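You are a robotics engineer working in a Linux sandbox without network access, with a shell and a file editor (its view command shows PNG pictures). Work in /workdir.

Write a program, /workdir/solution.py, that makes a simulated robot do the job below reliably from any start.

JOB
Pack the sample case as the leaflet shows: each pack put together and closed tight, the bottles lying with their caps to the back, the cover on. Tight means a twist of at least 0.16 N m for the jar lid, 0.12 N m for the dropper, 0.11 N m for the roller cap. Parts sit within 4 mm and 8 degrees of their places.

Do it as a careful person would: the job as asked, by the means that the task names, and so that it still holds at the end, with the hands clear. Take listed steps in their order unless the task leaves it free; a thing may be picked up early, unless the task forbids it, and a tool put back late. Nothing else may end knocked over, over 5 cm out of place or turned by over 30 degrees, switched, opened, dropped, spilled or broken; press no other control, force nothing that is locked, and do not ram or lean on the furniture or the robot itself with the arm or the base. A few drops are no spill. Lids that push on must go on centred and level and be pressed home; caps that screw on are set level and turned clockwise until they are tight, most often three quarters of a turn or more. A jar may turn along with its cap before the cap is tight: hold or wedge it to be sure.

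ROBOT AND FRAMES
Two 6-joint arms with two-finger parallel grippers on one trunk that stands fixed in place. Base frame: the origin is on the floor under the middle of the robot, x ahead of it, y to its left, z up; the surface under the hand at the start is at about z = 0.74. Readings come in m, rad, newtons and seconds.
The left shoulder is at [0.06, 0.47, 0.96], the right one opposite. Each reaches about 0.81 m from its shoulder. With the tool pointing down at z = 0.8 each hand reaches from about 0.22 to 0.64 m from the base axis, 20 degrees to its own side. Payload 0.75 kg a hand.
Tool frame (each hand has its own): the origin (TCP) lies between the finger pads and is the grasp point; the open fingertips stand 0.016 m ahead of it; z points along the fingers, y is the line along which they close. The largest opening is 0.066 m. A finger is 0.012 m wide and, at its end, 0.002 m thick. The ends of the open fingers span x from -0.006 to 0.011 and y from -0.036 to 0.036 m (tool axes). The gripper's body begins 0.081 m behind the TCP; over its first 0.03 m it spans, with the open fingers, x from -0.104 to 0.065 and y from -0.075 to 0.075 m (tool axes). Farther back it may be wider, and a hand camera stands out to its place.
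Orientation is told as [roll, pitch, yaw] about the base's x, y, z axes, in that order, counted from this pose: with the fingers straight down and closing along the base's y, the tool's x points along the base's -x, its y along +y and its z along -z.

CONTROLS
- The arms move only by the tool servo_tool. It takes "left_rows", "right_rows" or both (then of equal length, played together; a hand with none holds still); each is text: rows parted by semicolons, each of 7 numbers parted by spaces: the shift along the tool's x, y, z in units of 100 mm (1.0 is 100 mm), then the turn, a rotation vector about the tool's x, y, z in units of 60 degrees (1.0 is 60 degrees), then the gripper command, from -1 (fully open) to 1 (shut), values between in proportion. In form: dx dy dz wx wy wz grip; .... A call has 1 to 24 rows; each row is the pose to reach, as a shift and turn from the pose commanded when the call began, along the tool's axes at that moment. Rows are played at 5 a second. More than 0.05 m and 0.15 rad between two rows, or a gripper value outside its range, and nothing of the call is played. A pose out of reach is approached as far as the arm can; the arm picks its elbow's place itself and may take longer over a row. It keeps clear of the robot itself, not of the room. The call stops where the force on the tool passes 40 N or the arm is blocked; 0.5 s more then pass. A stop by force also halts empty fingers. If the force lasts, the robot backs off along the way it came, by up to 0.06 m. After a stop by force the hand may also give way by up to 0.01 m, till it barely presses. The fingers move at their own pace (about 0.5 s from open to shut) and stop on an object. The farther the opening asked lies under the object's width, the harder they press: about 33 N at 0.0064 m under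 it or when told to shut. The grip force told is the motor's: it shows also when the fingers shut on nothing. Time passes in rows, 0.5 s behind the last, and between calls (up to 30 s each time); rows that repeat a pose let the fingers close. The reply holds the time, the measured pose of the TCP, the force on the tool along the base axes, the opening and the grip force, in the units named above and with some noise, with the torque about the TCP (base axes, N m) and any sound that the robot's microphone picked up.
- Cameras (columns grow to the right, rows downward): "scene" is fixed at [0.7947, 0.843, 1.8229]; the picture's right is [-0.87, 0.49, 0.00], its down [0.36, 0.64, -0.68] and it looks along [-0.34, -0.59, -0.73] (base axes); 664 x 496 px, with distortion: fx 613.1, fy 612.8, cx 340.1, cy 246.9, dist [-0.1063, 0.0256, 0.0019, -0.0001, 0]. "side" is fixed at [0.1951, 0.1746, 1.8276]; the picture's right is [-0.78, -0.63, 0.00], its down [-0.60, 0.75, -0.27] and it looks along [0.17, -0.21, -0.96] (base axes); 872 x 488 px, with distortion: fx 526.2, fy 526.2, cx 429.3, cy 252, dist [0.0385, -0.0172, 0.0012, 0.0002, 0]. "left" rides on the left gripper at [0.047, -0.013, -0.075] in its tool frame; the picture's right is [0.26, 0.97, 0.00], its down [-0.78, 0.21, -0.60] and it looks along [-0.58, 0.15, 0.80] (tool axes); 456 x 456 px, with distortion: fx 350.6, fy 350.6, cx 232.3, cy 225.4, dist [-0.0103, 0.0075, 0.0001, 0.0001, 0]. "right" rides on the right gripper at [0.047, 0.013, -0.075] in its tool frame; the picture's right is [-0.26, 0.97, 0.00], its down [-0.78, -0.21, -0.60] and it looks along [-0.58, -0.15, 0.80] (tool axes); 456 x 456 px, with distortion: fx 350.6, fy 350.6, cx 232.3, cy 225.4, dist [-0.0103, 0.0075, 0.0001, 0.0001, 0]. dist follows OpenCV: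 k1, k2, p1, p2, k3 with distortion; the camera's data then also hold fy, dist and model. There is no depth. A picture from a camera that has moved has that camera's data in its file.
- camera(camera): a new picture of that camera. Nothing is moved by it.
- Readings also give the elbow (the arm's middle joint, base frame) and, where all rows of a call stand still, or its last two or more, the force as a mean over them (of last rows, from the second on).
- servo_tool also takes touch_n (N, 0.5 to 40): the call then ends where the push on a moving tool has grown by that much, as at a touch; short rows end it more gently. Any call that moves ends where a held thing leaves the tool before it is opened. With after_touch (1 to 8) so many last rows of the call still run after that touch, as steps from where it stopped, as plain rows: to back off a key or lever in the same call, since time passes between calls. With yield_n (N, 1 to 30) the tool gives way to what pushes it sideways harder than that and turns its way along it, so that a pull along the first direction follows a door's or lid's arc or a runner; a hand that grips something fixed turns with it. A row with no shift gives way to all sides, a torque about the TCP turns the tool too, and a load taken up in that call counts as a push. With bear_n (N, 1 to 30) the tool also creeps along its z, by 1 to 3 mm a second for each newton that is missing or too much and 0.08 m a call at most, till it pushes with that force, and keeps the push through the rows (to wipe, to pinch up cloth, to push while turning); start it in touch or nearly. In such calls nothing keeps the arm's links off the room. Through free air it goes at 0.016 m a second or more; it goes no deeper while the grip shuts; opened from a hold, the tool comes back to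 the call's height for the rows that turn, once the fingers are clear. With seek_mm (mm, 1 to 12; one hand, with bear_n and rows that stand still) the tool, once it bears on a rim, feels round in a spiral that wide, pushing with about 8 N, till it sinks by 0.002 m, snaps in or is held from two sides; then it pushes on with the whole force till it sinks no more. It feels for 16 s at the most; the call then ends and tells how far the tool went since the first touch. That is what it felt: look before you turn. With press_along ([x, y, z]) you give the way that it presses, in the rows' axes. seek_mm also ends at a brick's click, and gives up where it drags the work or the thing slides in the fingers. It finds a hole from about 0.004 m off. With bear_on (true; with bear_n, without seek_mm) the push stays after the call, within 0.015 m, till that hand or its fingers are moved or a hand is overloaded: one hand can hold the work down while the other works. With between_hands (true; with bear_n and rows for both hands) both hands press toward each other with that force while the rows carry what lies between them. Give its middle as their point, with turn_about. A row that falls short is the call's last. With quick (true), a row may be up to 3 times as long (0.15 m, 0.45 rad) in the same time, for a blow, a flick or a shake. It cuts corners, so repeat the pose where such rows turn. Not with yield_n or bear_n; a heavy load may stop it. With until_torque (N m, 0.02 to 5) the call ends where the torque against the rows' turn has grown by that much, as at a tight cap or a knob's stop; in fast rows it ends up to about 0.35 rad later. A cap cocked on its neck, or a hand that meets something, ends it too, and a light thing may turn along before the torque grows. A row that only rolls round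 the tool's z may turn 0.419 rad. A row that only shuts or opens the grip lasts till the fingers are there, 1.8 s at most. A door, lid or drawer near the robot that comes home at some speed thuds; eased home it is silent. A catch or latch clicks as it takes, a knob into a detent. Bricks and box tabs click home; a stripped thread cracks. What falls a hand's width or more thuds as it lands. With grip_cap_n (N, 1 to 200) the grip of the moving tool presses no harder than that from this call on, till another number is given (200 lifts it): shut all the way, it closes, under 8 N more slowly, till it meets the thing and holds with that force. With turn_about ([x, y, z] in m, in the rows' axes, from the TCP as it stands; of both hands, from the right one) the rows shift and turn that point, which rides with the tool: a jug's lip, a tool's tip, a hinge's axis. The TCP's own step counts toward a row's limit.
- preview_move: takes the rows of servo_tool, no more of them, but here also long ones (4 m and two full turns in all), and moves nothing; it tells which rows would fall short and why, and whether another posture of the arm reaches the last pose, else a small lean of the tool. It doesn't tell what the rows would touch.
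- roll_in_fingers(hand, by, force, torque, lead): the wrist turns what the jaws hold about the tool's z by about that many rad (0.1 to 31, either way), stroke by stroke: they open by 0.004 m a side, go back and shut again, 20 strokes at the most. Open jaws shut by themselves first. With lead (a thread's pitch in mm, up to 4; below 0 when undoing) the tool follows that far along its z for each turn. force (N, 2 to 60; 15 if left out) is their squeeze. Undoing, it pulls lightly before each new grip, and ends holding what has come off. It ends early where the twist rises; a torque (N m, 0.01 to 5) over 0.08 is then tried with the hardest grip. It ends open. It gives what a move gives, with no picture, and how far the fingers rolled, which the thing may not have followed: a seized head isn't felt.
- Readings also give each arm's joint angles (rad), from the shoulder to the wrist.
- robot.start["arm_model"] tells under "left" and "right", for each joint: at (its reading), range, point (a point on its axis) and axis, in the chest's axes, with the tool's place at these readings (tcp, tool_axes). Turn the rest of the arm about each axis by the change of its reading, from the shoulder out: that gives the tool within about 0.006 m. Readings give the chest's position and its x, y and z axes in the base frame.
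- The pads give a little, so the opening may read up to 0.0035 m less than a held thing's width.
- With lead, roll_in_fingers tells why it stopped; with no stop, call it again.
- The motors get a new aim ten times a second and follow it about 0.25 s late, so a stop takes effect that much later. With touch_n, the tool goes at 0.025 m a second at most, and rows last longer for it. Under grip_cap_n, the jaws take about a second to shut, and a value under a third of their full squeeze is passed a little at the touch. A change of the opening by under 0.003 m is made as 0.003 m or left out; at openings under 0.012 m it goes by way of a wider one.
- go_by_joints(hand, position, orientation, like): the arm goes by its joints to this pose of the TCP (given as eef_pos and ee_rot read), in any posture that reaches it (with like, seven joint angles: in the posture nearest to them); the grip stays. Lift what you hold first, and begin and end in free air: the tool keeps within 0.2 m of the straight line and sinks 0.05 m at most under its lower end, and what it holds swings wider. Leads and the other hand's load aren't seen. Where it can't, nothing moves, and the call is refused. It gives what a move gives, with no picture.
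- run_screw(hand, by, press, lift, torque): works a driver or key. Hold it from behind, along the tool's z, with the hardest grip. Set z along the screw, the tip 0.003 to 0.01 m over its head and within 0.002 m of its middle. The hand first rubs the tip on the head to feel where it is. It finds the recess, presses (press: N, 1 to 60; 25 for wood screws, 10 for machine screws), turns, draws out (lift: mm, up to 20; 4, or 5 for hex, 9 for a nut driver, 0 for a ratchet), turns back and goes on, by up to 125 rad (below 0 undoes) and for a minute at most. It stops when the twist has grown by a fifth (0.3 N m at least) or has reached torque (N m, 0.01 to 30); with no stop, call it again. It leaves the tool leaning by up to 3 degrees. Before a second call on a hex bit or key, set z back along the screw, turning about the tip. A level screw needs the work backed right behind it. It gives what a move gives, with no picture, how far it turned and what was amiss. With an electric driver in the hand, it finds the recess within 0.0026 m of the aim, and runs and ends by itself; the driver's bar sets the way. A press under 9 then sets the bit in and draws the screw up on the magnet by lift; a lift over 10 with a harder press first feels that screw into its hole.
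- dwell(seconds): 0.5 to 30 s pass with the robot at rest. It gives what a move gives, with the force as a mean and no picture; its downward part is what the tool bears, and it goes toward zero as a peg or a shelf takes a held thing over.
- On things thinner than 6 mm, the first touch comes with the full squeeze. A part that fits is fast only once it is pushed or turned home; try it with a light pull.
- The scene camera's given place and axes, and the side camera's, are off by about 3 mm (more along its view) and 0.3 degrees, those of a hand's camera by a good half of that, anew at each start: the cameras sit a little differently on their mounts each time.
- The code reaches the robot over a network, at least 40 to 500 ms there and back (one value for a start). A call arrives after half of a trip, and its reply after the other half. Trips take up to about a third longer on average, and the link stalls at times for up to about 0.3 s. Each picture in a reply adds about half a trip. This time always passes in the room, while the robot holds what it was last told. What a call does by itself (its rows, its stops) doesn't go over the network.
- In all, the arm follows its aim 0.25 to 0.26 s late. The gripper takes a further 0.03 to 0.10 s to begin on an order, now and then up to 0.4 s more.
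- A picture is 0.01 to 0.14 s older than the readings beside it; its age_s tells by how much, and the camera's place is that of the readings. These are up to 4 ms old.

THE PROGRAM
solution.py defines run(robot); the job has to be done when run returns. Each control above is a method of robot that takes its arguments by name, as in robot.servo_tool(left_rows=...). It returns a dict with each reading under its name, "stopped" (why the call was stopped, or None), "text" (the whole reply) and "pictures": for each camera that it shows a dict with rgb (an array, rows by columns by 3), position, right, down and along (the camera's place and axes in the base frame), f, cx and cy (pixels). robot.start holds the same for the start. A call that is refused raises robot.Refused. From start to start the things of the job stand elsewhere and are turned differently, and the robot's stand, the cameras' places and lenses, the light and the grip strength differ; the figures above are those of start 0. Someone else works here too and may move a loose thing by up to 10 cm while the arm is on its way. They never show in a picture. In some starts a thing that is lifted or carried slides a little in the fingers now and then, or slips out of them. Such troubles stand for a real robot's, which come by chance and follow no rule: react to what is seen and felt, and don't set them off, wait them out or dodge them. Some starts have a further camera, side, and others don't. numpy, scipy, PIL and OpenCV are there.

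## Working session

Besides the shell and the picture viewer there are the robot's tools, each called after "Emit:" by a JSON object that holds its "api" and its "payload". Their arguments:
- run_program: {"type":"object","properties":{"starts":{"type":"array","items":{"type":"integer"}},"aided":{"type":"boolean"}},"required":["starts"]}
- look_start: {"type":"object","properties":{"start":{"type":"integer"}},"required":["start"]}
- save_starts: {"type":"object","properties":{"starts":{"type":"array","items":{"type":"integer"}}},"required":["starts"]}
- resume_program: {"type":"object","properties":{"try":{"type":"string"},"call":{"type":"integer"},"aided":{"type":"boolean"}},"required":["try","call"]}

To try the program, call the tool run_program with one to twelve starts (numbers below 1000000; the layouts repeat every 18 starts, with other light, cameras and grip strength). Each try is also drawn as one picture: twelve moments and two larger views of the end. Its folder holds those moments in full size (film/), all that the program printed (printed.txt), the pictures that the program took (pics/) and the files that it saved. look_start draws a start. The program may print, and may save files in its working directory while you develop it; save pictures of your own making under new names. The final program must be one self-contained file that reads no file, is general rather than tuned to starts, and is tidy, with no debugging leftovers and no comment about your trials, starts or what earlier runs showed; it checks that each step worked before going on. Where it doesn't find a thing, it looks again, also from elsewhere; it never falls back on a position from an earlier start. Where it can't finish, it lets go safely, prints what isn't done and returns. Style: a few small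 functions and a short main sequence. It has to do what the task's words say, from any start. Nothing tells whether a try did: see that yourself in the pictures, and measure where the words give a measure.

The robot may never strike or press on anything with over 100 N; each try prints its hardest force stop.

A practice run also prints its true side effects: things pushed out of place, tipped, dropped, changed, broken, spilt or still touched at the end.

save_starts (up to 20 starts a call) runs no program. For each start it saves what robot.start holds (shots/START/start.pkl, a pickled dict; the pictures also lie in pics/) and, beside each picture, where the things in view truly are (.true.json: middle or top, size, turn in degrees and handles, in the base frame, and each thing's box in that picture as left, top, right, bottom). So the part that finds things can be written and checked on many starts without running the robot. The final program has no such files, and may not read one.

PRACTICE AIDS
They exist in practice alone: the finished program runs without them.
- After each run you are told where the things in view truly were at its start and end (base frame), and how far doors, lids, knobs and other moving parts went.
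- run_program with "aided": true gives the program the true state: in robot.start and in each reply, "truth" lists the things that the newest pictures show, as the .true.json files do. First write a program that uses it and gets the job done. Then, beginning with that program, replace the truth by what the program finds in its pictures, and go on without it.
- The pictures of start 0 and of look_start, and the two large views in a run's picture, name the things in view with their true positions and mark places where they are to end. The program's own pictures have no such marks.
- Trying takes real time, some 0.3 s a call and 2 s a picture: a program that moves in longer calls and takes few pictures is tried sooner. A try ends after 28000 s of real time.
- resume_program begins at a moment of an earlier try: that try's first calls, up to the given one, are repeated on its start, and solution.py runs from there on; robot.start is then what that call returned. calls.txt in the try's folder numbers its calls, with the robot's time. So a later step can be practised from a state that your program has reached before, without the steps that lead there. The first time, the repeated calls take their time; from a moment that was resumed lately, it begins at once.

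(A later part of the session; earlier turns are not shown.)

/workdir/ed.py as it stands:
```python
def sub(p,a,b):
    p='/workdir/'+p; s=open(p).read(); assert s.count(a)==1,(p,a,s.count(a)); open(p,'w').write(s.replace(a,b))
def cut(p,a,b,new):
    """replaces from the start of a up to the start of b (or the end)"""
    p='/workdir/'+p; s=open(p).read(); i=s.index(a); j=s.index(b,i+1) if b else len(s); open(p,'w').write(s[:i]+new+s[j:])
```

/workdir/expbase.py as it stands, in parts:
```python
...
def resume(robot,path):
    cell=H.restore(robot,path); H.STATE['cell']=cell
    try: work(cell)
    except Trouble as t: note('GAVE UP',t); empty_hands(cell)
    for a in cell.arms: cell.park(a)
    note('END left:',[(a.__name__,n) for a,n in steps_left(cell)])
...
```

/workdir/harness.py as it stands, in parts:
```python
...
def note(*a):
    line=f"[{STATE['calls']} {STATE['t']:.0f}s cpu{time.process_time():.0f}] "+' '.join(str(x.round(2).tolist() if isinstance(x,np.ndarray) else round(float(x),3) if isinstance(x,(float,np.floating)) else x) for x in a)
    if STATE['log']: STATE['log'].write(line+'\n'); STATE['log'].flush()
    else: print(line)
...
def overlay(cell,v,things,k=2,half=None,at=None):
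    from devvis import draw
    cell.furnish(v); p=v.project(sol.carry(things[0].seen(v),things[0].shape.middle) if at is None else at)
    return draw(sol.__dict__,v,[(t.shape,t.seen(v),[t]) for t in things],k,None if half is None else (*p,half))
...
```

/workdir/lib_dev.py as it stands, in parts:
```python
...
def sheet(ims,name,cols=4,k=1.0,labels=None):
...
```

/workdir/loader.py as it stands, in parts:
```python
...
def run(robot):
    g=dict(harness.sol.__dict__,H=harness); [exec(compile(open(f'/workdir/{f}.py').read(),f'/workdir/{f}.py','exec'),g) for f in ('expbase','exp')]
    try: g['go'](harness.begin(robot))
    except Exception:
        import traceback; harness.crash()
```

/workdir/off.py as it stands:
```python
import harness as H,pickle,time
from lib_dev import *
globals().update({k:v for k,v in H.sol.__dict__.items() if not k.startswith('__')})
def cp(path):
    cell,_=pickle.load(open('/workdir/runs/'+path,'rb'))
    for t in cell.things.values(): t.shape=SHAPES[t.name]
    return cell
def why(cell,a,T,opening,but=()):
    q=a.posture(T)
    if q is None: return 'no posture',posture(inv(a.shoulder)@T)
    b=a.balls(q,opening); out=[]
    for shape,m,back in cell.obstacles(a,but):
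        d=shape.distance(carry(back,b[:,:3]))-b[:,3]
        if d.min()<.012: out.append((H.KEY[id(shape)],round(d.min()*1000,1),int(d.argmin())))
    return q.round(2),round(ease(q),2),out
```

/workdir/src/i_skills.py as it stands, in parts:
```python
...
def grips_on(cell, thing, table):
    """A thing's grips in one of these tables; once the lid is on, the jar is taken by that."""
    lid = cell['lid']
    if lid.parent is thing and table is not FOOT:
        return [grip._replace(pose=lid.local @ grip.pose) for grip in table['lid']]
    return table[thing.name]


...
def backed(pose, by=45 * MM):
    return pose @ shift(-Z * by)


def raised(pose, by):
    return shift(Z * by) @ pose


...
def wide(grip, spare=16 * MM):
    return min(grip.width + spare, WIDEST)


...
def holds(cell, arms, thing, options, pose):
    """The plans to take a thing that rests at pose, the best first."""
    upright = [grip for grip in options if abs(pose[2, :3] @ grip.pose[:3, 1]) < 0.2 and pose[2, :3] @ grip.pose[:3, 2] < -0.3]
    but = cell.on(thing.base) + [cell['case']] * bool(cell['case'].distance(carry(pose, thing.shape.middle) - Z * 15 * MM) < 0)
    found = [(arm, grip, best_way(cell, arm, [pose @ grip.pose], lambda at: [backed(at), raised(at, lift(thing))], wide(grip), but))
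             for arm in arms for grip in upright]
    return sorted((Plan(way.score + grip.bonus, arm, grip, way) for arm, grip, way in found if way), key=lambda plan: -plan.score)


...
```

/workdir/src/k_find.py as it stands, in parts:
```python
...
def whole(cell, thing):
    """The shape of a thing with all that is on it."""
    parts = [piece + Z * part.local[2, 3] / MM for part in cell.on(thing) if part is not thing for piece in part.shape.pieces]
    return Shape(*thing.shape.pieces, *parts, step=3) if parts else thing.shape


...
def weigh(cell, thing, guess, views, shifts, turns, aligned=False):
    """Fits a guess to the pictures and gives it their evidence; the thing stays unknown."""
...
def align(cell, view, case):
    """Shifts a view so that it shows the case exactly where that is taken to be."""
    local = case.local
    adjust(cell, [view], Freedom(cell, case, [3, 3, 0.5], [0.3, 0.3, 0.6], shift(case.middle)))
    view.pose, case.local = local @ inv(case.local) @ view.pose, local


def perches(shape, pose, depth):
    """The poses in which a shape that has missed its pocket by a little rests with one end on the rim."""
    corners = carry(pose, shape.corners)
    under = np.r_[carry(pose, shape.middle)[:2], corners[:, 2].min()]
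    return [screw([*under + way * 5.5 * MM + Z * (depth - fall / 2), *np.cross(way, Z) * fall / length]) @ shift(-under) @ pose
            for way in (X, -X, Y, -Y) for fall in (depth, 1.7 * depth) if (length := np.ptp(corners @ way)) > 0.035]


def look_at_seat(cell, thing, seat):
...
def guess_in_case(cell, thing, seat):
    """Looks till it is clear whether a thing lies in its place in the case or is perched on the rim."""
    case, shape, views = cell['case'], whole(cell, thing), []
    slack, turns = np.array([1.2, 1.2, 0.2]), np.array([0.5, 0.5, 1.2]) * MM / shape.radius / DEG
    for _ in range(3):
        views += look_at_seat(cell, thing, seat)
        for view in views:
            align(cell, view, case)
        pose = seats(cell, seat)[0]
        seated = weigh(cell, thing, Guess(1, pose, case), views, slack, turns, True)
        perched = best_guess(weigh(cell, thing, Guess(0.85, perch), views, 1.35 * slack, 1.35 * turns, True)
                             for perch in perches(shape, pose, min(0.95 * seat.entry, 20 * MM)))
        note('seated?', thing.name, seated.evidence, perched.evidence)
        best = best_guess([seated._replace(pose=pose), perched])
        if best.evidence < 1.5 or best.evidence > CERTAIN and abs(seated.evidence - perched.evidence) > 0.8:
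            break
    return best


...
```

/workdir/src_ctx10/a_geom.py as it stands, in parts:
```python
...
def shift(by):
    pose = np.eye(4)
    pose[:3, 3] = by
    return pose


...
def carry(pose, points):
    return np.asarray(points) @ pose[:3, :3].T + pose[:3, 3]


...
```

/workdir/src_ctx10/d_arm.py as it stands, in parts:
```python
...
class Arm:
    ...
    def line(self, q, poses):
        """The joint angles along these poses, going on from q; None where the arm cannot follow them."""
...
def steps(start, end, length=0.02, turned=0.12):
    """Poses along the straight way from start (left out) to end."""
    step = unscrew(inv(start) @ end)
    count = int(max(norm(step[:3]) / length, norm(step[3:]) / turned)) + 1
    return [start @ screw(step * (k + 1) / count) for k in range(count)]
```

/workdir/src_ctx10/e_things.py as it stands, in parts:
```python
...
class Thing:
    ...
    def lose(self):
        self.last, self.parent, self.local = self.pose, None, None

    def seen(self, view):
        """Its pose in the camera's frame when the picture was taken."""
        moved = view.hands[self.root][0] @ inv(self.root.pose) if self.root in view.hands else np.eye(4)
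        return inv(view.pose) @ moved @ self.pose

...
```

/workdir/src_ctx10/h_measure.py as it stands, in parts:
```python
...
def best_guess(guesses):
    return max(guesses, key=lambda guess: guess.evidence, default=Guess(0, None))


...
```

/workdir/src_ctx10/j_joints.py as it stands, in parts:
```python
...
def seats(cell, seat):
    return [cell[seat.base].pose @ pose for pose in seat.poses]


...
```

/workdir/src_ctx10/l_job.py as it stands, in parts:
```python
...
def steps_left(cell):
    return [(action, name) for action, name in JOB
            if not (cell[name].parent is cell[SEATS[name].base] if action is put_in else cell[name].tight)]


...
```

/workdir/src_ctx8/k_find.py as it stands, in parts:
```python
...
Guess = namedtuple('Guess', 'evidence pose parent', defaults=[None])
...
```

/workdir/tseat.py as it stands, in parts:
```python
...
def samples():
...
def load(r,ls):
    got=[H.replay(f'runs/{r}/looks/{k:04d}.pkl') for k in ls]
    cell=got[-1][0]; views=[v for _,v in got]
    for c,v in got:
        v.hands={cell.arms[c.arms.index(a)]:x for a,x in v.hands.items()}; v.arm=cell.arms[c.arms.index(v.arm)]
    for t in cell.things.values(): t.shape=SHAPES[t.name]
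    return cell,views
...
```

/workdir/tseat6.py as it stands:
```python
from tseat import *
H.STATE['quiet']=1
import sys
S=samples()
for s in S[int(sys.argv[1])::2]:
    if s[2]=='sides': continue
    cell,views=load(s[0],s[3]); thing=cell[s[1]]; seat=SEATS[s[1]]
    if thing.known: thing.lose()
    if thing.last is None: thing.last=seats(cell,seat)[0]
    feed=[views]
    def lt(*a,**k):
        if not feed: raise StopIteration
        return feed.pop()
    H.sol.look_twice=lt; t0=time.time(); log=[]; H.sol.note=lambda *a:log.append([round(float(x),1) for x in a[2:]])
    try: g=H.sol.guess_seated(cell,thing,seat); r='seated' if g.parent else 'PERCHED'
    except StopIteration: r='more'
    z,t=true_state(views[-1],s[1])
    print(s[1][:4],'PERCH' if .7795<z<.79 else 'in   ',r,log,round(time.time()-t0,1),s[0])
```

Emit:
{"api": "resume_program", "payload": {"try": "046_start9", "call": 1243, "aided": true}}

```text
start 9: the program ran to its end; ended at 2518 s after 178 calls; force stops 0; side effects: none; picture: runs/048_start9/film.png
truly, at the start (base frame, m): cream jar middle [0.297, 0.413, 0.766], turned -32.0 degrees; inner cup middle [0.513, 0.192, 0.764], turned 48.0 degrees; jar liner middle [0.289, 0.138, 0.754], turned -60.0 degrees; dropper bottle middle [0.392, -0.149, 0.788], turned 37.0 degrees; roller bottle middle [0.264, -0.253, 0.781], turned 116.0 degrees; perfume bottle middle [0.311, -0.074, 0.791], turned 41.0 degrees; powder compact middle [0.287, -0.409, 0.759], turned -12.0 degrees; case cover middle [0.455, 0.382, 0.787], turned 88.0 degrees; jar lid middle [0.297, 0.037, 0.758], turned 128.0 degrees; dropper middle [0.487, -0.18, 0.809], turned -90.0 degrees; roller insert middle [0.516, -0.368, 0.757], turned 38.0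 degrees; roller cap middle [0.344, -0.417, 0.76], turned 4.0 degrees; perfume cap middle [0.453, -0.401, 0.763], turned 29.0 degrees; dropper hanger middle [0.487, -0.18, 0.782], turned -90.0 degrees; kitting board middle [0.402, 0.02, 0.745], turned -90.0 degrees; sample case middle [0.447, 0.02, 0.763], turned -90.0 degrees
truly, at the end (base frame, m): inner cup middle [0.479, 0.103, 0.781], turned -99.0 degrees; dropper bottle middle [0.428, 0.034, 0.783], turned -85.0 degrees; roller bottle middle [0.437, -0.011, 0.777], turned -90.0 degrees; perfume bottle middle [0.444, -0.066, 0.782], turned -88.0 degrees; powder compact middle [0.295, 0.2, 0.759], turned 121.0 degrees; case cover middle [0.455, 0.382, 0.787], turned 88.0 degrees; jar lid middle [0.479, 0.102, 0.793], turned 127.0 degrees; dropper middle [0.447, 0.036, 0.779], turned 110.0 degrees; roller cap middle [0.471, -0.011, 0.777], turned 0.0 degrees; perfume cap middle [0.477, -0.065, 0.782], turned 92.0 degrees; dropper hanger middle [0.487, -0.18, 0.782], turned -90.0 degrees
```

```bash
cd /workdir; grep -v adjust runs/048_start9/log.txt | cut -c1-220 | head -36
```

```text
[1249 2204s cpu2] seated? dropper bottle 2.31 3.144
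[1255 2214s cpu3] seated? dropper bottle 2.631 3.711
[1263 2232s cpu4] seated? roller bottle 2.979 2.463
[1269 2241s cpu6] seated? roller bottle 2.859 2.465
[1276 2255s cpu8] seated? roller bottle 3.447 3.008
[1301 2308s cpu15] found roller bottle [1.93, 5.65, 0.05, 0.84] 5.944
[1301 2308s cpu15]     true? roller bottle d=[-3.3, 4.0, 9.1] tilt 90/90 yaw -0/-90
[1307 2320s cpu16] seated? perfume bottle 2.067 8.0
[1315 2336s cpu17] seated? compact 3.406 6.979
[1315 2336s cpu17] == put_in_dropper_bottle
[1323 2354s cpu18] relocate dropper bottle 0.3 None
[1323 2354s cpu18] relocate dropper bottle 0.3 None
[1323 2354s cpu18] relocate roller bottle 0.3 None
[1323 2354s cpu18] relocate compact 1.75 [0.3, 0.2, 0.75]
[1323 2354s cpu18] grasp compact left 1.935 [-0.74, 0.56, -0.06, -0.18, 0.95, -0.74]
[1326 2360s cpu19]     true? compact d=[0.3, 0.3, 0.5] tilt 11/12 yaw 91/-178
[1330 2365s cpu19]   closed on compact 45.1 [0.25, -0.34, -0.06]
[1333 2367s cpu19]   held compact [7.85, 7.78, 7.47] 0.624 [0.2, 0.3, -1.3, 0.3, 0.4, 0.1]
[1336 2372s cpu19]   held compact [6.81, 4.72, 4.38] 0.428 [-0.2, -0.7, 0.7, 0.3, 0.6, 0.4]
[1341 2377s cpu19]     lowered [0.6, 0.1] [0.84, -0.64, -2.42] tips 11.065 over 2.418
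[1344 2381s cpu19] relocate roller bottle 0.3 None
[1344 2381s cpu19] relocate perfume bottle 0.3 None
[1344 2381s cpu19] TROUBLE found no way to take the dropper bottle
[1348 2385s cpu19] == put_in_dropper_bottle
[1359 2406s cpu20] relocate dropper bottle 0.3 None
[1359 2406s cpu20] relocate dropper bottle 0.3 None
[1359 2406s cpu20] relocate roller bottle 0.3 None
[1359 2406s cpu20] relocate perfume bottle 0.3 None
[1359 2406s cpu20] TROUBLE found no way to take the dropper bottle
[1361 2409s cpu20] == put_in_dropper_bottle
[1372 2428s cpu21] relocate dropper bottle 0.3 None
[1372 2428s cpu21] relocate dropper bottle 0.3 None
[1372 2428s cpu22] relocate roller bottle 0.3 None
[1372 2428s cpu22] relocate perfume bottle 0.3 None
[1372 2428s cpu22] TROUBLE found no way to take the dropper bottle
[1374 2430s cpu22] == put_in_dropper_bottle
```

```bash
cd /workdir; cat > t34.py <<'EOF'
from tseat import *
H.STATE['quiet']=1
cell=cp('048_start9/cp_1348_put_in_dropper_bottle.pkl'); th=cell['dropper bottle']
pose=th.pose; print(cell.room,(inv(cell['case'].pose)@pose)[:3,2:].round(3).T)
ops=grips_on(cell,th,CARRYING)
up=[g for g in ops if abs(pose[2,:3]@g.pose[:3,1])<0.2 and pose[2,:3]@g.pose[:3,2]<-0.3]
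a=cell.left
for g in up:
    w=why(cell,a,pose@g.pose,wide(g),cell.on(th)+[cell['case']])
    if len(w)==3:
        q=w[0]; print(w,[a.line(q,steps(pose@g.pose,e)) is not None for e in (backed(pose@g.pose),raised(pose@g.pose,.04))])
looks=[int(os.path.basename(p)[:-4]) for p in sorted(glob.glob('runs/048_start9/looks/*'))]
ls=[k for k in looks if 1255<k<=1276]
cell,views=load('048_start9',ls); thing=cell['roller bottle']; seat=SEATS[thing.name]; case=cell['case']
for v in views: align(cell,v,case)
shape=whole(cell,thing); slack,turns=np.array([1.2, 1.2, 0.2]), np.array([0.5, 0.5, 1.2])* MM / shape.radius / DEG
pose=seats(cell,seat)[0]
g=weigh(cell, thing, Guess(1, pose, case), views, slack, turns, True); print(g.evidence,(inv(case.pose)@g.pose)[:3,3]*1000)
print([round(weigh(cell, thing, Guess(1, pose, case), [v], slack, turns, True).evidence,1) for v in views])
thing.put(g.pose)
ims=[H.overlay(cell,v,cell.on(thing)+[case],2.5,100,at=carry(thing.seen(v),shape.middle)) for v in views]
sheet(ims,'a',3,1)
EOF
python3 t34.py | sed 's/np.float64//g; s/array//g' | cut -c1-330
```

```text
[] [[ 0.98   0.011 -0.199]
 [-0.056  0.016  0.041]]
(([-0.81,  1.16, -1.04, -0.17,  1.59,  2.26]), (0.15), [('roller bottle', (-0.9), 20), ('roller cap', (9.8), 26)]) [False, True]
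(([-0.87,  0.96, -0.65,  0.03,  1.23, -0.97]), (0.66), [('roller bottle', (-1.0), 48)]) [True, True]
(([-0.88,  0.94, -0.62,  0.03,  1.22,  2.16]), (0.7), [('roller bottle', (-1.0), 18)]) [True, True]
(([-0.95,  0.85, -0.4 ,  0.31,  0.98, -1.2 ]), (0.92), [('roller bottle', (-1.5), 48)]) [True, True]
(([-0.96,  0.84, -0.38,  0.32,  0.97,  1.93]), (0.94), [('roller bottle', (-1.7), 18)]) [True, True]
(([-1.01,  0.82, -0.28,  0.56,  0.87, -1.43]), (0.97), [('roller bottle', (-2.2), 51)]) [True, True]
(([-1.02,  0.81, -0.26,  0.57,  0.86,  1.69]), (0.97), [('roller bottle', (-3.0), 21)]) [True, True]
(([-1.06,  0.81, -0.19,  0.84,  0.83, -1.71]), (0.96), [('roller bottle', (-3.5), 51)]) [True, True]
(([-1.07,  0.81, -0.18,  0.85,  0.83,  1.41]), (0.96), [('roller bottle', (-4.3), 21)]) [True, True]
3.2806771775974553 [-39.70660284 -28.14178387  26.73642734]
[(2.0), (2.1), (1.0), (1.7), (3.2), (1.2)]
```

View /workdir/view/a.png

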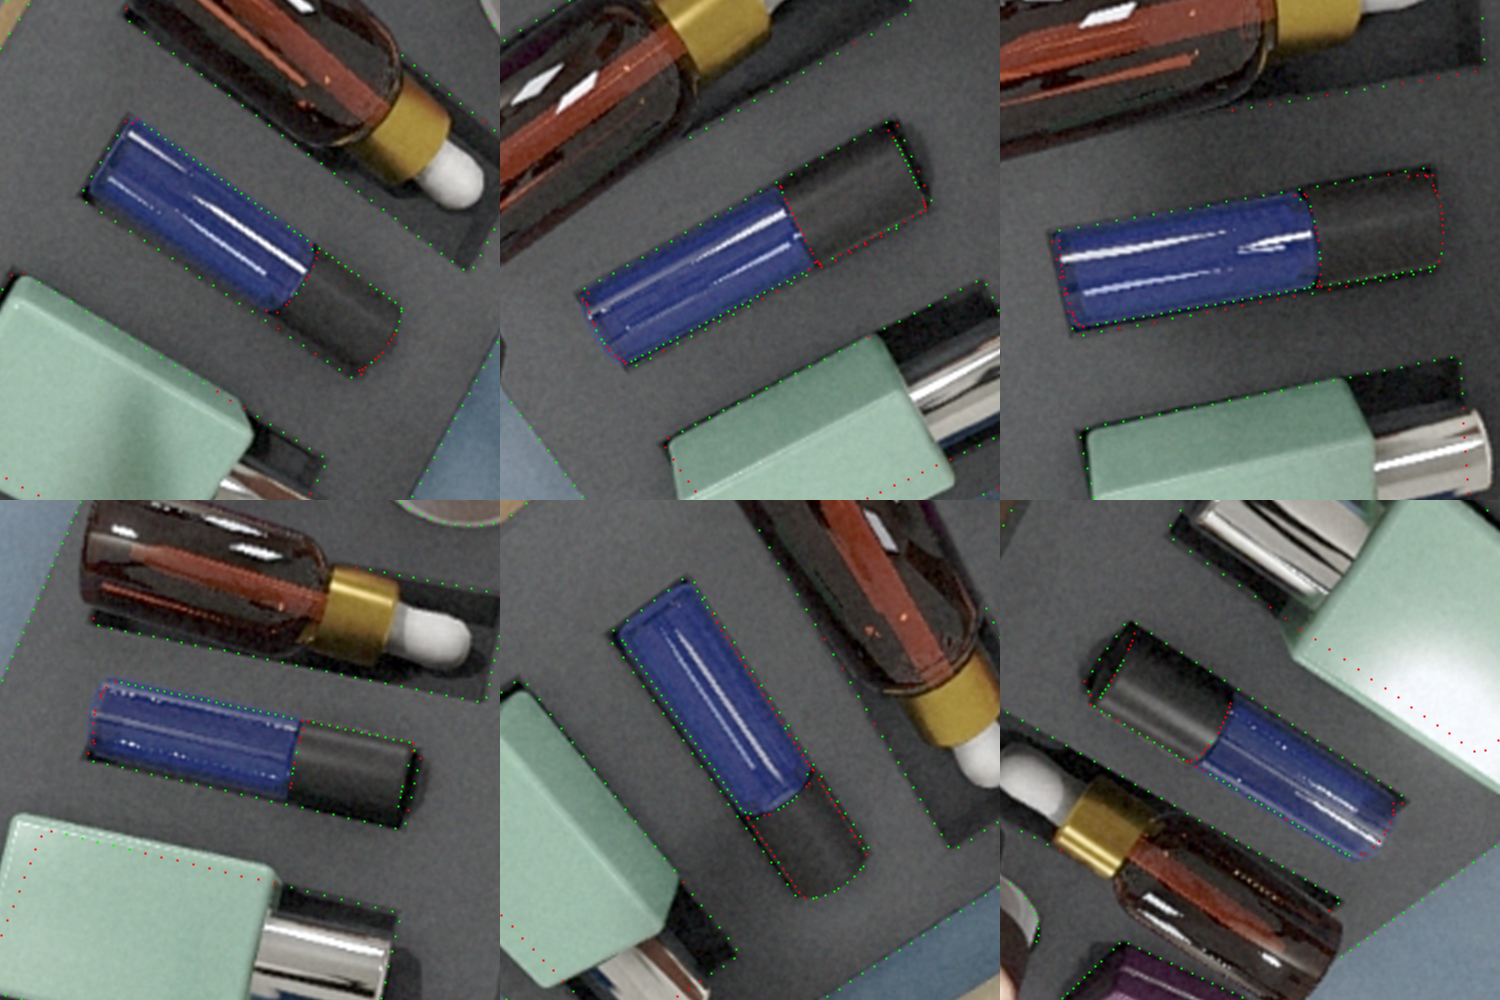

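```bash
cd /workdir; cat > tseat7.py <<'EOF'
from tseat import *
H.STATE['quiet']=1
S=samples(); import collections
G=collections.defaultdict(list)
for s in S: G[s[0],s[1]]+=s[3]
for (r,n),ls in G.items():
  for name,parts in {'dropper bottle':[('roller bottle',['roller cap']),('compact',[])],'roller bottle':[('perfume bottle',['perfume cap'])],'jar':[('dropper bottle',['dropper'])]}.get(n,[]):
    out=[]
    for k in sorted({2,min(6,len(ls))}):
        cell,views=load(r,ls[:k]); cell.room=[]; thing=cell[name]; seat=SEATS[name]; case=cell['case']
        for p in parts: cell[p].parent,cell[p].local=thing,shift(Z*HOME[p]*MM)
        if thing.known: thing.lose()
        for v in views: align(cell,v,case)
        shape=whole(cell,thing); slack,turns=np.array([1.2, 1.2, 0.2]), np.array([0.5, 0.5, 1.2])* MM / shape.radius / DEG
        pose=seats(cell,seat)[0]
        a=weigh(cell, thing, Guess(1, pose, case), views, slack, turns, True); b=best_guess(weigh(cell, thing, Guess(.85, perch), views, 1.35 * slack, 1.35 * turns, True) for perch in perches(shape, pose, .95*seat.entry))
        out.append((k,round(a.evidence,1),round(b.evidence,1)))
    print(name,r,out)
EOF
python3 tseat7.py | sed 's/np.float64//g' | sort
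```

```text
compact 044_start11 [(2, (1.5), (1.6))]
compact 044_start3 [(2, (0.6), (1.0))]
compact 044_start5 [(2, (1.8), (2.2))]
compact 044_start9 [(2, (0.3), (1.7))]
compact 045_start11 [(2, (1.5), (1.5)), (6, (-0.6), (1.6))]
compact 046_start9 [(2, (1.6), (2.5)), (6, (-0.6), (1.7))]
dropper bottle 044_start11 [(2, (-0.6), (0.0)), (4, (-0.8), (-0.5))]
dropper bottle 044_start3 [(2, (-1.0), (-0.3)), (4, (-1.0), (-0.7))]
dropper bottle 044_start5 [(2, (-0.1), (-0.0)), (4, (-0.4), (-0.4))]
dropper bottle 044_start9 [(2, (-1.1), (-0.4)), (4, (-0.9), (-0.1))]
perfume bottle 044_start11 [(2, (0.8), (0.5))]
perfume bottle 044_start3 [(2, (0.5), (0.4)), (4, (-0.3), (0.0))]
perfume bottle 044_start5 [(2, (0.2), (0.2))]
perfume bottle 044_start9 [(2, (-0.3), (0.8))]
perfume bottle 045_start11 [(2, (-0.4), (0.2)), (6, (-0.4), (0.5))]
perfume bottle 046_start9 [(2, (-0.2), (0.2)), (6, (-1.4), (-0.2))]
roller bottle 044_start11 [(2, (0.4), (0.5))]
roller bottle 044_start3 [(2, (1.2), (0.9))]
roller bottle 044_start5 [(2, (1.5), (1.2))]
roller bottle 044_start9 [(2, (2.5), (1.6))]
roller bottle 045_start11 [(2, (0.3), (0.8)), (6, (1.4), (2.5))]
roller bottle 046_start9 [(2, (2.0), (1.5)), (6, (0.8), (0.8))]
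```

```bash
cd /workdir; python3 - <<'EOF'
from ed import *
p='src/k_find.py'
sub(p,'''    for _ in range(3):
        views += look_at_seat(cell, thing, seat)''','''    for trust in (1, 1.15, 1.3):
        views += look_at_seat(cell, thing, seat)''')
sub(p,"Guess(1, pose, case), views, slack","Guess(trust, pose, case), views, slack")
sub(p,"Guess(0.85, perch)","Guess(0.85 * trust, perch)")
EOF
```

```text
(no output)
```

Emit:
{"api": "resume_program", "payload": {"try": "046_start9", "call": 1243, "aided": true}}

```text
start 9: the program ran to its end; ended at 2491 s after 162 calls; force stops 0; side effects: none; picture: runs/049_start9/film.png
truly, at the start (base frame, m): cream jar middle [0.297, 0.413, 0.766], turned -32.0 degrees; inner cup middle [0.513, 0.192, 0.764], turned 48.0 degrees; jar liner middle [0.289, 0.138, 0.754], turned -60.0 degrees; dropper bottle middle [0.392, -0.149, 0.788], turned 37.0 degrees; roller bottle middle [0.264, -0.253, 0.781], turned 116.0 degrees; perfume bottle middle [0.311, -0.074, 0.791], turned 41.0 degrees; powder compact middle [0.287, -0.409, 0.759], turned -12.0 degrees; case cover middle [0.455, 0.382, 0.787], turned 88.0 degrees; jar lid middle [0.297, 0.037, 0.758], turned 128.0 degrees; dropper middle [0.487, -0.18, 0.809], turned -90.0 degrees; roller insert middle [0.516, -0.368, 0.757], turned 38.0 degrees; roller cap middle [0.344, -0.417, 0.76], turned 4.0 degrees; perfume cap middle [0.453, -0.401, 0.763], turned 29.0 degrees; dropper hanger middle [0.487, -0.18, 0.782], turned -90.0 degrees; kitting board middle [0.402, 0.02, 0.745], turned -90.0 degrees; sample case middle [0.447, 0.02, 0.763], turned -90.0 degrees
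truly, at the end (base frame, m): cream jar middle [0.479, 0.1, 0.778], turned -47.0 degrees; inner cup middle [0.48, 0.1, 0.781], turned -99.0 degrees; dropper bottle middle [0.433, 0.034, 0.778], turned -89.0 degrees; roller bottle middle [0.438, -0.013, 0.777], turned -89.0 degrees; perfume bottle middle [0.446, -0.068, 0.782], turned -89.0 degrees; powder compact middle [0.407, 0.098, 0.776], turned -179.0 degrees; case cover middle [0.455, 0.382, 0.787], turned 88.0 degrees; jar lid middle [0.479, 0.1, 0.793], turned 128.0 degrees; dropper middle [0.453, 0.035, 0.778], turned 91.0 degrees; roller cap middle [0.472, -0.013, 0.777], turned 1.0 degrees; perfume cap middle [0.478, -0.067, 0.782], turned 91.0 degrees; dropper hanger middle [0.487, -0.18, 0.782], turned -90.0 degrees
```

```bash
cd /workdir; grep -v adjust runs/049_start9/log.txt | cut -c1-220 | head -56
```

```text
[1249 2204s cpu2] seated? dropper bottle 1.966 3.234
[1255 2213s cpu3] seated? dropper bottle 2.893 4.41
[1263 2232s cpu4] seated? roller bottle 3.256 2.306
[1269 2240s cpu5] seated? roller bottle 3.634 3.153
[1276 2254s cpu7] seated? roller bottle 4.923 4.487
[1282 2264s cpu8] seated? perfume bottle 3.401 6.823
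[1290 2284s cpu10] seated? compact 3.076 9.075
[1290 2284s cpu10] == put_in_dropper_bottle
[1298 2302s cpu11] grasp dropper bottle left 1.583 [-0.99, 0.74, -0.35, 0.3, 1.04, 1.93]
[1302 2312s cpu11]     true? dropper bottle d=[-0.4, -0.3, 0.8] tilt 101/104 yaw 4/-85
[1306 2316s cpu11]   closed on dropper bottle 31.4 [-1.32, 0.9, -0.04]
[1309 2319s cpu11]   held dropper bottle [4.63, 4.58, 4.27] 0.527 [0.5, -0.0, -0.3, 0.1, -1.5, -0.2]
[1312 2322s cpu11]   held dropper bottle [4.34, 4.15, 3.91] 0.493 [-0.2, -0.1, 0.8, -0.2, 0.7, 0.3]
[1319 2338s cpu12]     true? dropper bottle d=[-0.4, 0.2, 0.6] tilt 91/91 yaw 0/-89 case d=[-0.5, -0.1, 0.9] tilt 0/0
[1319 2338s cpu13]     true? dropper bottle d=[-1.0, 0.2, 0.5] tilt 91/91 yaw 1/-89 case d=[-1.0, 0.3, 0.7] tilt 0/0
[1327 2348s cpu13]     lowered [2.3, -1.3, -1.7, -0.9, -1.1] [-1.31, 1.06, -4.11] tips 23.042 over 4.107
[1337 2360s cpu14] seated? dropper bottle 5.262 1.912
[1337 2360s cpu14]     true? dropper bottle d=[-1.4, -1.3, 1.1] tilt 90/90 yaw -0/-89
[1337 2360s cpu14] == put_in_perfume_bottle
[1346 2380s cpu15] relocate perfume bottle 0.3 None
[1346 2380s cpu15] relocate perfume bottle 0.3 None
[1346 2380s cpu15] TROUBLE found no way to take the perfume bottle
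[1348 2382s cpu15] == put_in_perfume_bottle
[1356 2400s cpu15] relocate perfume bottle 0.3 None
[1356 2400s cpu15] relocate perfume bottle 0.3 None
[1356 2400s cpu15] TROUBLE found no way to take the perfume bottle
[1358 2402s cpu15] == put_in_perfume_bottle
[1366 2419s cpu16] relocate perfume bottle 0.3 None
[1366 2419s cpu16] relocate perfume bottle 0.3 None
[1366 2419s cpu16] TROUBLE found no way to take the perfume bottle
[1368 2421s cpu16] == put_in_perfume_bottle
[1376 2436s cpu17] relocate perfume bottle 0.3 None
[1376 2436s cpu17] relocate perfume bottle 0.3 None
[1376 2436s cpu17] TROUBLE found no way to take the perfume bottle
[1378 2438s cpu17] == put_in_perfume_bottle
[1386 2454s cpu17] relocate perfume bottle 0.3 None
[1386 2454s cpu17] relocate perfume bottle 0.3 None
[1386 2454s cpu17] TROUBLE found no way to take the perfume bottle
[1388 2457s cpu17] == put_in_perfume_bottle
[1392 2465s cpu18] relocate perfume bottle 0.3 None
[1392 2465s cpu18] relocate perfume bottle 0.3 None
[1392 2465s cpu18] TROUBLE found no way to take the perfume bottle
[1394 2467s cpu18] == put_in_perfume_bottle
[1402 2486s cpu18] relocate perfume bottle 0.3 None
[1402 2486s cpu18] relocate perfume bottle 0.3 None
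[1402 2486s cpu18] TROUBLE found no way to take the perfume bottle
[1404 2488s cpu18] GAVE UP found no way to take the perfume bottle
[1405 2491s cpu18] END left: [('put_in', 'perfume bottle'), ('put_in', 'compact'), ('put_in', 'cover')]
```

```bash
cd /workdir; python3 - <<'EOF'
from ed import *
p='src/i_skills.py'
sub(p,'''    upright = [grip for grip in options if abs(pose[2, :3] @ grip.pose[:3, 1]) < 0.2 and pose[2, :3] @ grip.pose[:3, 2] < -0.3]
''','''    slant = 0.2 if thing.shape.round else 0.4
    upright = [grip for grip in options if abs(pose[2, :3] @ grip.pose[:3, 1]) < slant and pose[2, :3] @ grip.pose[:3, 2] < -0.3]
''')
EOF
cat > exp.py <<'EOF'
def go(robot):
    resume(robot,'049_start9/cp_1337*')
EOF
```

```text
(no output)
```

Emit:
{"api": "resume_program", "payload": {"try": "049_start9", "call": 1337, "aided": true}}

```text
start 9: the program ran to its end; ended at 2644 s after 163 calls; force stops 0; side effects: none; picture: runs/050_start9/film.png
truly, at the start (base frame, m): cream jar middle [0.297, 0.413, 0.766], turned -32.0 degrees; inner cup middle [0.513, 0.192, 0.764], turned 48.0 degrees; jar liner middle [0.289, 0.138, 0.754], turned -60.0 degrees; dropper bottle middle [0.392, -0.149, 0.788], turned 37.0 degrees; roller bottle middle [0.264, -0.253, 0.781], turned 116.0 degrees; perfume bottle middle [0.311, -0.074, 0.791], turned 41.0 degrees; powder compact middle [0.287, -0.409, 0.759], turned -12.0 degrees; case cover middle [0.455, 0.382, 0.787], turned 88.0 degrees; jar lid middle [0.297, 0.037, 0.758], turned 128.0 degrees; dropper middle [0.487, -0.18, 0.809], turned -90.0 degrees; roller insert middle [0.516, -0.368, 0.757], turned 38.0 degrees; roller cap middle [0.344, -0.417, 0.76], turned 4.0 degrees;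 perfume cap middle [0.453, -0.401, 0.763], turned 29.0 degrees; dropper hanger middle [0.487, -0.18, 0.782], turned -90.0 degrees; kitting board middle [0.402, 0.02, 0.745], turned -90.0 degrees; sample case middle [0.447, 0.02, 0.763], turned -90.0 degrees
truly, at the end (base frame, m): inner cup middle [0.482, 0.079, 0.781], turned -97.0 degrees; dropper bottle middle [0.437, 0.014, 0.779], turned -88.0 degrees; roller bottle middle [0.442, -0.035, 0.777], turned -88.0 degrees; perfume bottle middle [0.45, -0.088, 0.776], turned -88.0 degrees; powder compact middle [0.41, 0.077, 0.776], turned -178.0 degrees; case cover middle [0.45, -0.005, 0.793], turned -88.0 degrees; jar lid middle [0.482, 0.079, 0.793], turned 130.0 degrees; dropper middle [0.456, 0.015, 0.779], turned 92.0 degrees; roller cap middle [0.476, -0.034, 0.777], turned 91.0 degrees; perfume cap middle [0.482, -0.087, 0.776], turned 92.0 degrees; dropper hanger middle [0.487, -0.18, 0.782], turned -90.0 degrees
```

```bash
cd /workdir; grep -v adjust runs/050_start9/log.txt | cut -c1-220 | head -56
```

```text
[1337 0s cpu1] == put_in_perfume_bottle
[1346 2379s cpu2] grasp perfume bottle right 1.835 [0.78, 0.56, -0.0, 0.13, 0.65, -2.47]
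[1351 2392s cpu2]     true? perfume bottle d=[-3.1, -0.6, -0.1] tilt 89/90 yaw -0/-89
[1355 2397s cpu2]   closed on perfume bottle 39.4 [-0.87, -1.68, -2.0]
[1358 2399s cpu3]   held perfume bottle [4.41, 4.06, 3.72] 0.437 [0.0, -0.3, 1.0, 0.4, 1.3, 0.2]
[1361 2403s cpu3]   held perfume bottle [4.02, 4.04, 3.76] 0.435 [-0.3, -0.1, 1.4, 0.2, -1.3, 0.0]
[1371 2426s cpu4]     true? perfume bottle d=[-1.8, -1.6, -0.4] tilt 92/92 yaw 0/-89 case d=[-0.2, -0.7, -0.2] tilt 0/0
[1371 2426s cpu4]     true? perfume bottle d=[-2.4, -0.9, -0.4] tilt 92/92 yaw -0/-89 case d=[-0.5, -0.8, -0.5] tilt 0/0
[1377 2433s cpu4]     lowered [0.2, 2.0, 0.4, -0.2, 0.3] [1.24, 1.05, 1.05] tips 34.068 over -1.051
[1379 2435s cpu4]     lowered [1.1, -0.1] [1.82, -0.1, 0.33] tips 34.869 over -0.333
[1383 2440s cpu4]     lowered [0.3, -0.2, -0.2, -0.5] [0.87, 0.72, -1.76] tips 26.509 over 1.764
[1394 2456s cpu6] seated? perfume bottle 8.721 2.272
[1394 2456s cpu6]     true? perfume bottle d=[-1.2, 0.6, 0.2] tilt 90/90 yaw -1/-89
[1394 2456s cpu6] == put_in_compact
[1404 2476s cpu7] grasp compact left 1.936 [-0.73, 0.56, -0.07, -0.19, 0.95, -0.73]
[1407 2481s cpu7]     true? compact d=[-0.9, -1.1, 4.6] tilt 11/0 yaw 78/-179
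[1411 2486s cpu7]   closed on compact 0.0 [-5.32, -3.5, -2.22]
[1411 2486s cpu7] TROUBLE missed the compact
[1422 2502s cpu8] TROUBLE the case is not where it was
[1437 2527s cpu11] seated? compact 9.637 4.987
[1437 2527s cpu11] == put_in_cover
[1449 2552s cpu14] grasp cover left 1.827 [-0.29, 0.75, -0.39, 0.1, 1.73, 0.22]
[1452 2560s cpu14]     true? cover d=[5.6, -0.3, -0.3] tilt 0/0
[1456 2565s cpu14]   closed on cover 23.4 [-0.62, 0.2, -1.3]
[1459 2568s cpu14]   held cover [] [] [-0.0, -0.0, -0.0, -0.0, 0.0, 0.0]
[1465 2580s cpu14]   held cover [] [] [-0.0, -0.0, -0.0, -0.0, 0.0, 0.0]
[1472 2597s cpu15]     true? cover d=[-0.0, -0.6, -1.0] tilt 0/0 case d=[-1.1, -0.1, 0.0] tilt 0/0
[1472 2597s cpu15]     true? cover d=[-0.0, -0.6, -1.0] tilt 0/0 case d=[-1.1, -0.1, 0.0] tilt 0/0
[1487 2613s cpu15]     lowered [4.7, 3.6, 6.2, 5.6, 6.4, 3.8, 3.8, 3.5, 1.5, 3.2, 2.8, 2.5, 2.8] [-0.55, -0.36, 0.04] tips 64.193 over -0.043
[1498 2636s cpu17] seated? cover 4.856 2.422
[1498 2636s cpu17]     true? cover d=[-0.7, -0.9, 0.2] tilt 0/0
[1500 2644s cpu17] END left: []
```

```bash
cd /workdir; cat > exp.py <<'EOF'
def go(robot):
    run(robot); note('END left:',[(a.__name__,n) for a,n in steps_left(H.STATE['cell'])])
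EOF
(python3 dry.py 0 1 2 3 4 5 6 7 8 > /tmp/d1.txt & python3 dry.py 9 10 11 12 13 14 15 16 17 > /tmp/d2.txt; wait); cat /tmp/d1.txt /tmp/d2.txt | cut -c1-250
```

```text
0 0 OK calls 542 cpu 26 reloc ['perfume bottle 0.3 None', 'perfume bottle 1.465', 'compact 1.719'] low [] meet 5 []
1 0 OK calls 574 cpu 26 reloc ['insert 1.25', 'perfume bottle 0.847', 'perfume bottle 0.3 None', 'perfume bottle 1.639'] low ['perfume bottle right 0.797'] meet 5 []
2 0 OK calls 654 cpu 34 reloc ['dropper bottle 1.577', 'insert 1.379', 'roller cap 0.3 None', 'roller cap 0.3 None', 'roller bottle 1.655', 'roller cap 1.517', 'perfume bottle 0.3 None', 'perfume bottle 1.539', 'compact 1.628'] low [] meet 5 [' found
3 0 OK calls 547 cpu 24 reloc ['perfume bottle 0.3 None', 'perfume bottle 1.548', 'compact 1.894'] low ['insert right 0.77'] meet 5 []
4 0 OK calls 583 cpu 24 reloc ['insert 1.788', 'roller cap 1.675', 'perfume bottle 0.3 None', 'perfume bottle 1.68', 'compact 1.705'] low [] meet 5 []
5 0 OK calls 607 cpu 24 reloc ['roller bottle 1.25', 'roller cap 1.846', 'perfume bottle 0.3 None', 'perfume bottle 1.537', 'compact 1.654'] low [] meet 5 []
6 0 OK calls 533 cpu 24 reloc ['roller bottle 1.395 None', 'roller bottle 1.395 None', 'perfume bottle 0.3 None', 'perfume bottle 1.533'] low ['insert right 0.873'] meet 5 []
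7 0 OK calls 557 cpu 25 reloc ['dropper bottle 1.514', 'perfume bottle 0.3 None', 'perfume bottle 1.53'] low ['insert right 0.888'] meet 5 []
8 0 OK calls 557 cpu 25 reloc ['roller cap 1.777', 'perfume bottle 0.3 None', 'perfume bottle 1.317'] low [] meet 5 []
9 0 OK calls 560 cpu 29 reloc ['roller cap 1.739', 'perfume bottle 0.3 None', 'perfume bottle 1.514'] low [] meet 5 []
10 0 OK calls 552 cpu 22 reloc ['dropper bottle 1.535', 'perfume bottle 0.3 None', 'perfume bottle 1.698'] low [] meet 5 []
11 0 OK calls 584 cpu 27 reloc ['insert 1.811', 'perfume bottle 0.3 None', 'perfume bottle 1.528', 'compact 1.77'] low [] meet 5 []
12 0 OK calls 641 cpu 32 reloc ['roller cap 1.73', 'perfume bottle 0.3 None', 'perfume bottle 1.206', 'perfume bottle 0.3 None', 'perfume bottle 1.71', 'perfume bottle 1.377', 'perfume bottle 0.3 None', 'perfume bottle 1.68', 'compact 1.8'] low [] me
13 0 OK calls 527 cpu 25 reloc ['perfume bottle 0.3 None', 'perfume bottle 1.546'] low [] meet 5 []
14 0 OK calls 539 cpu 19 reloc ['perfume bottle 0.3 None', 'perfume bottle 1.415'] low [] meet 5 []
15 0 OK calls 536 cpu 25 reloc ['perfume bottle 0.3 None', 'perfume bottle 1.315'] low [] meet 5 []
16 0 OK calls 534 cpu 23 reloc ['perfume bottle 0.3 None', 'perfume bottle 1.506'] low [] meet 5 []
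17 0 OK calls 573 cpu 38 reloc ['liner 1.137', 'roller cap 1.623', 'perfume bottle 0.3 None', 'perfume bottle 1.68'] low [] meet 5 []
```

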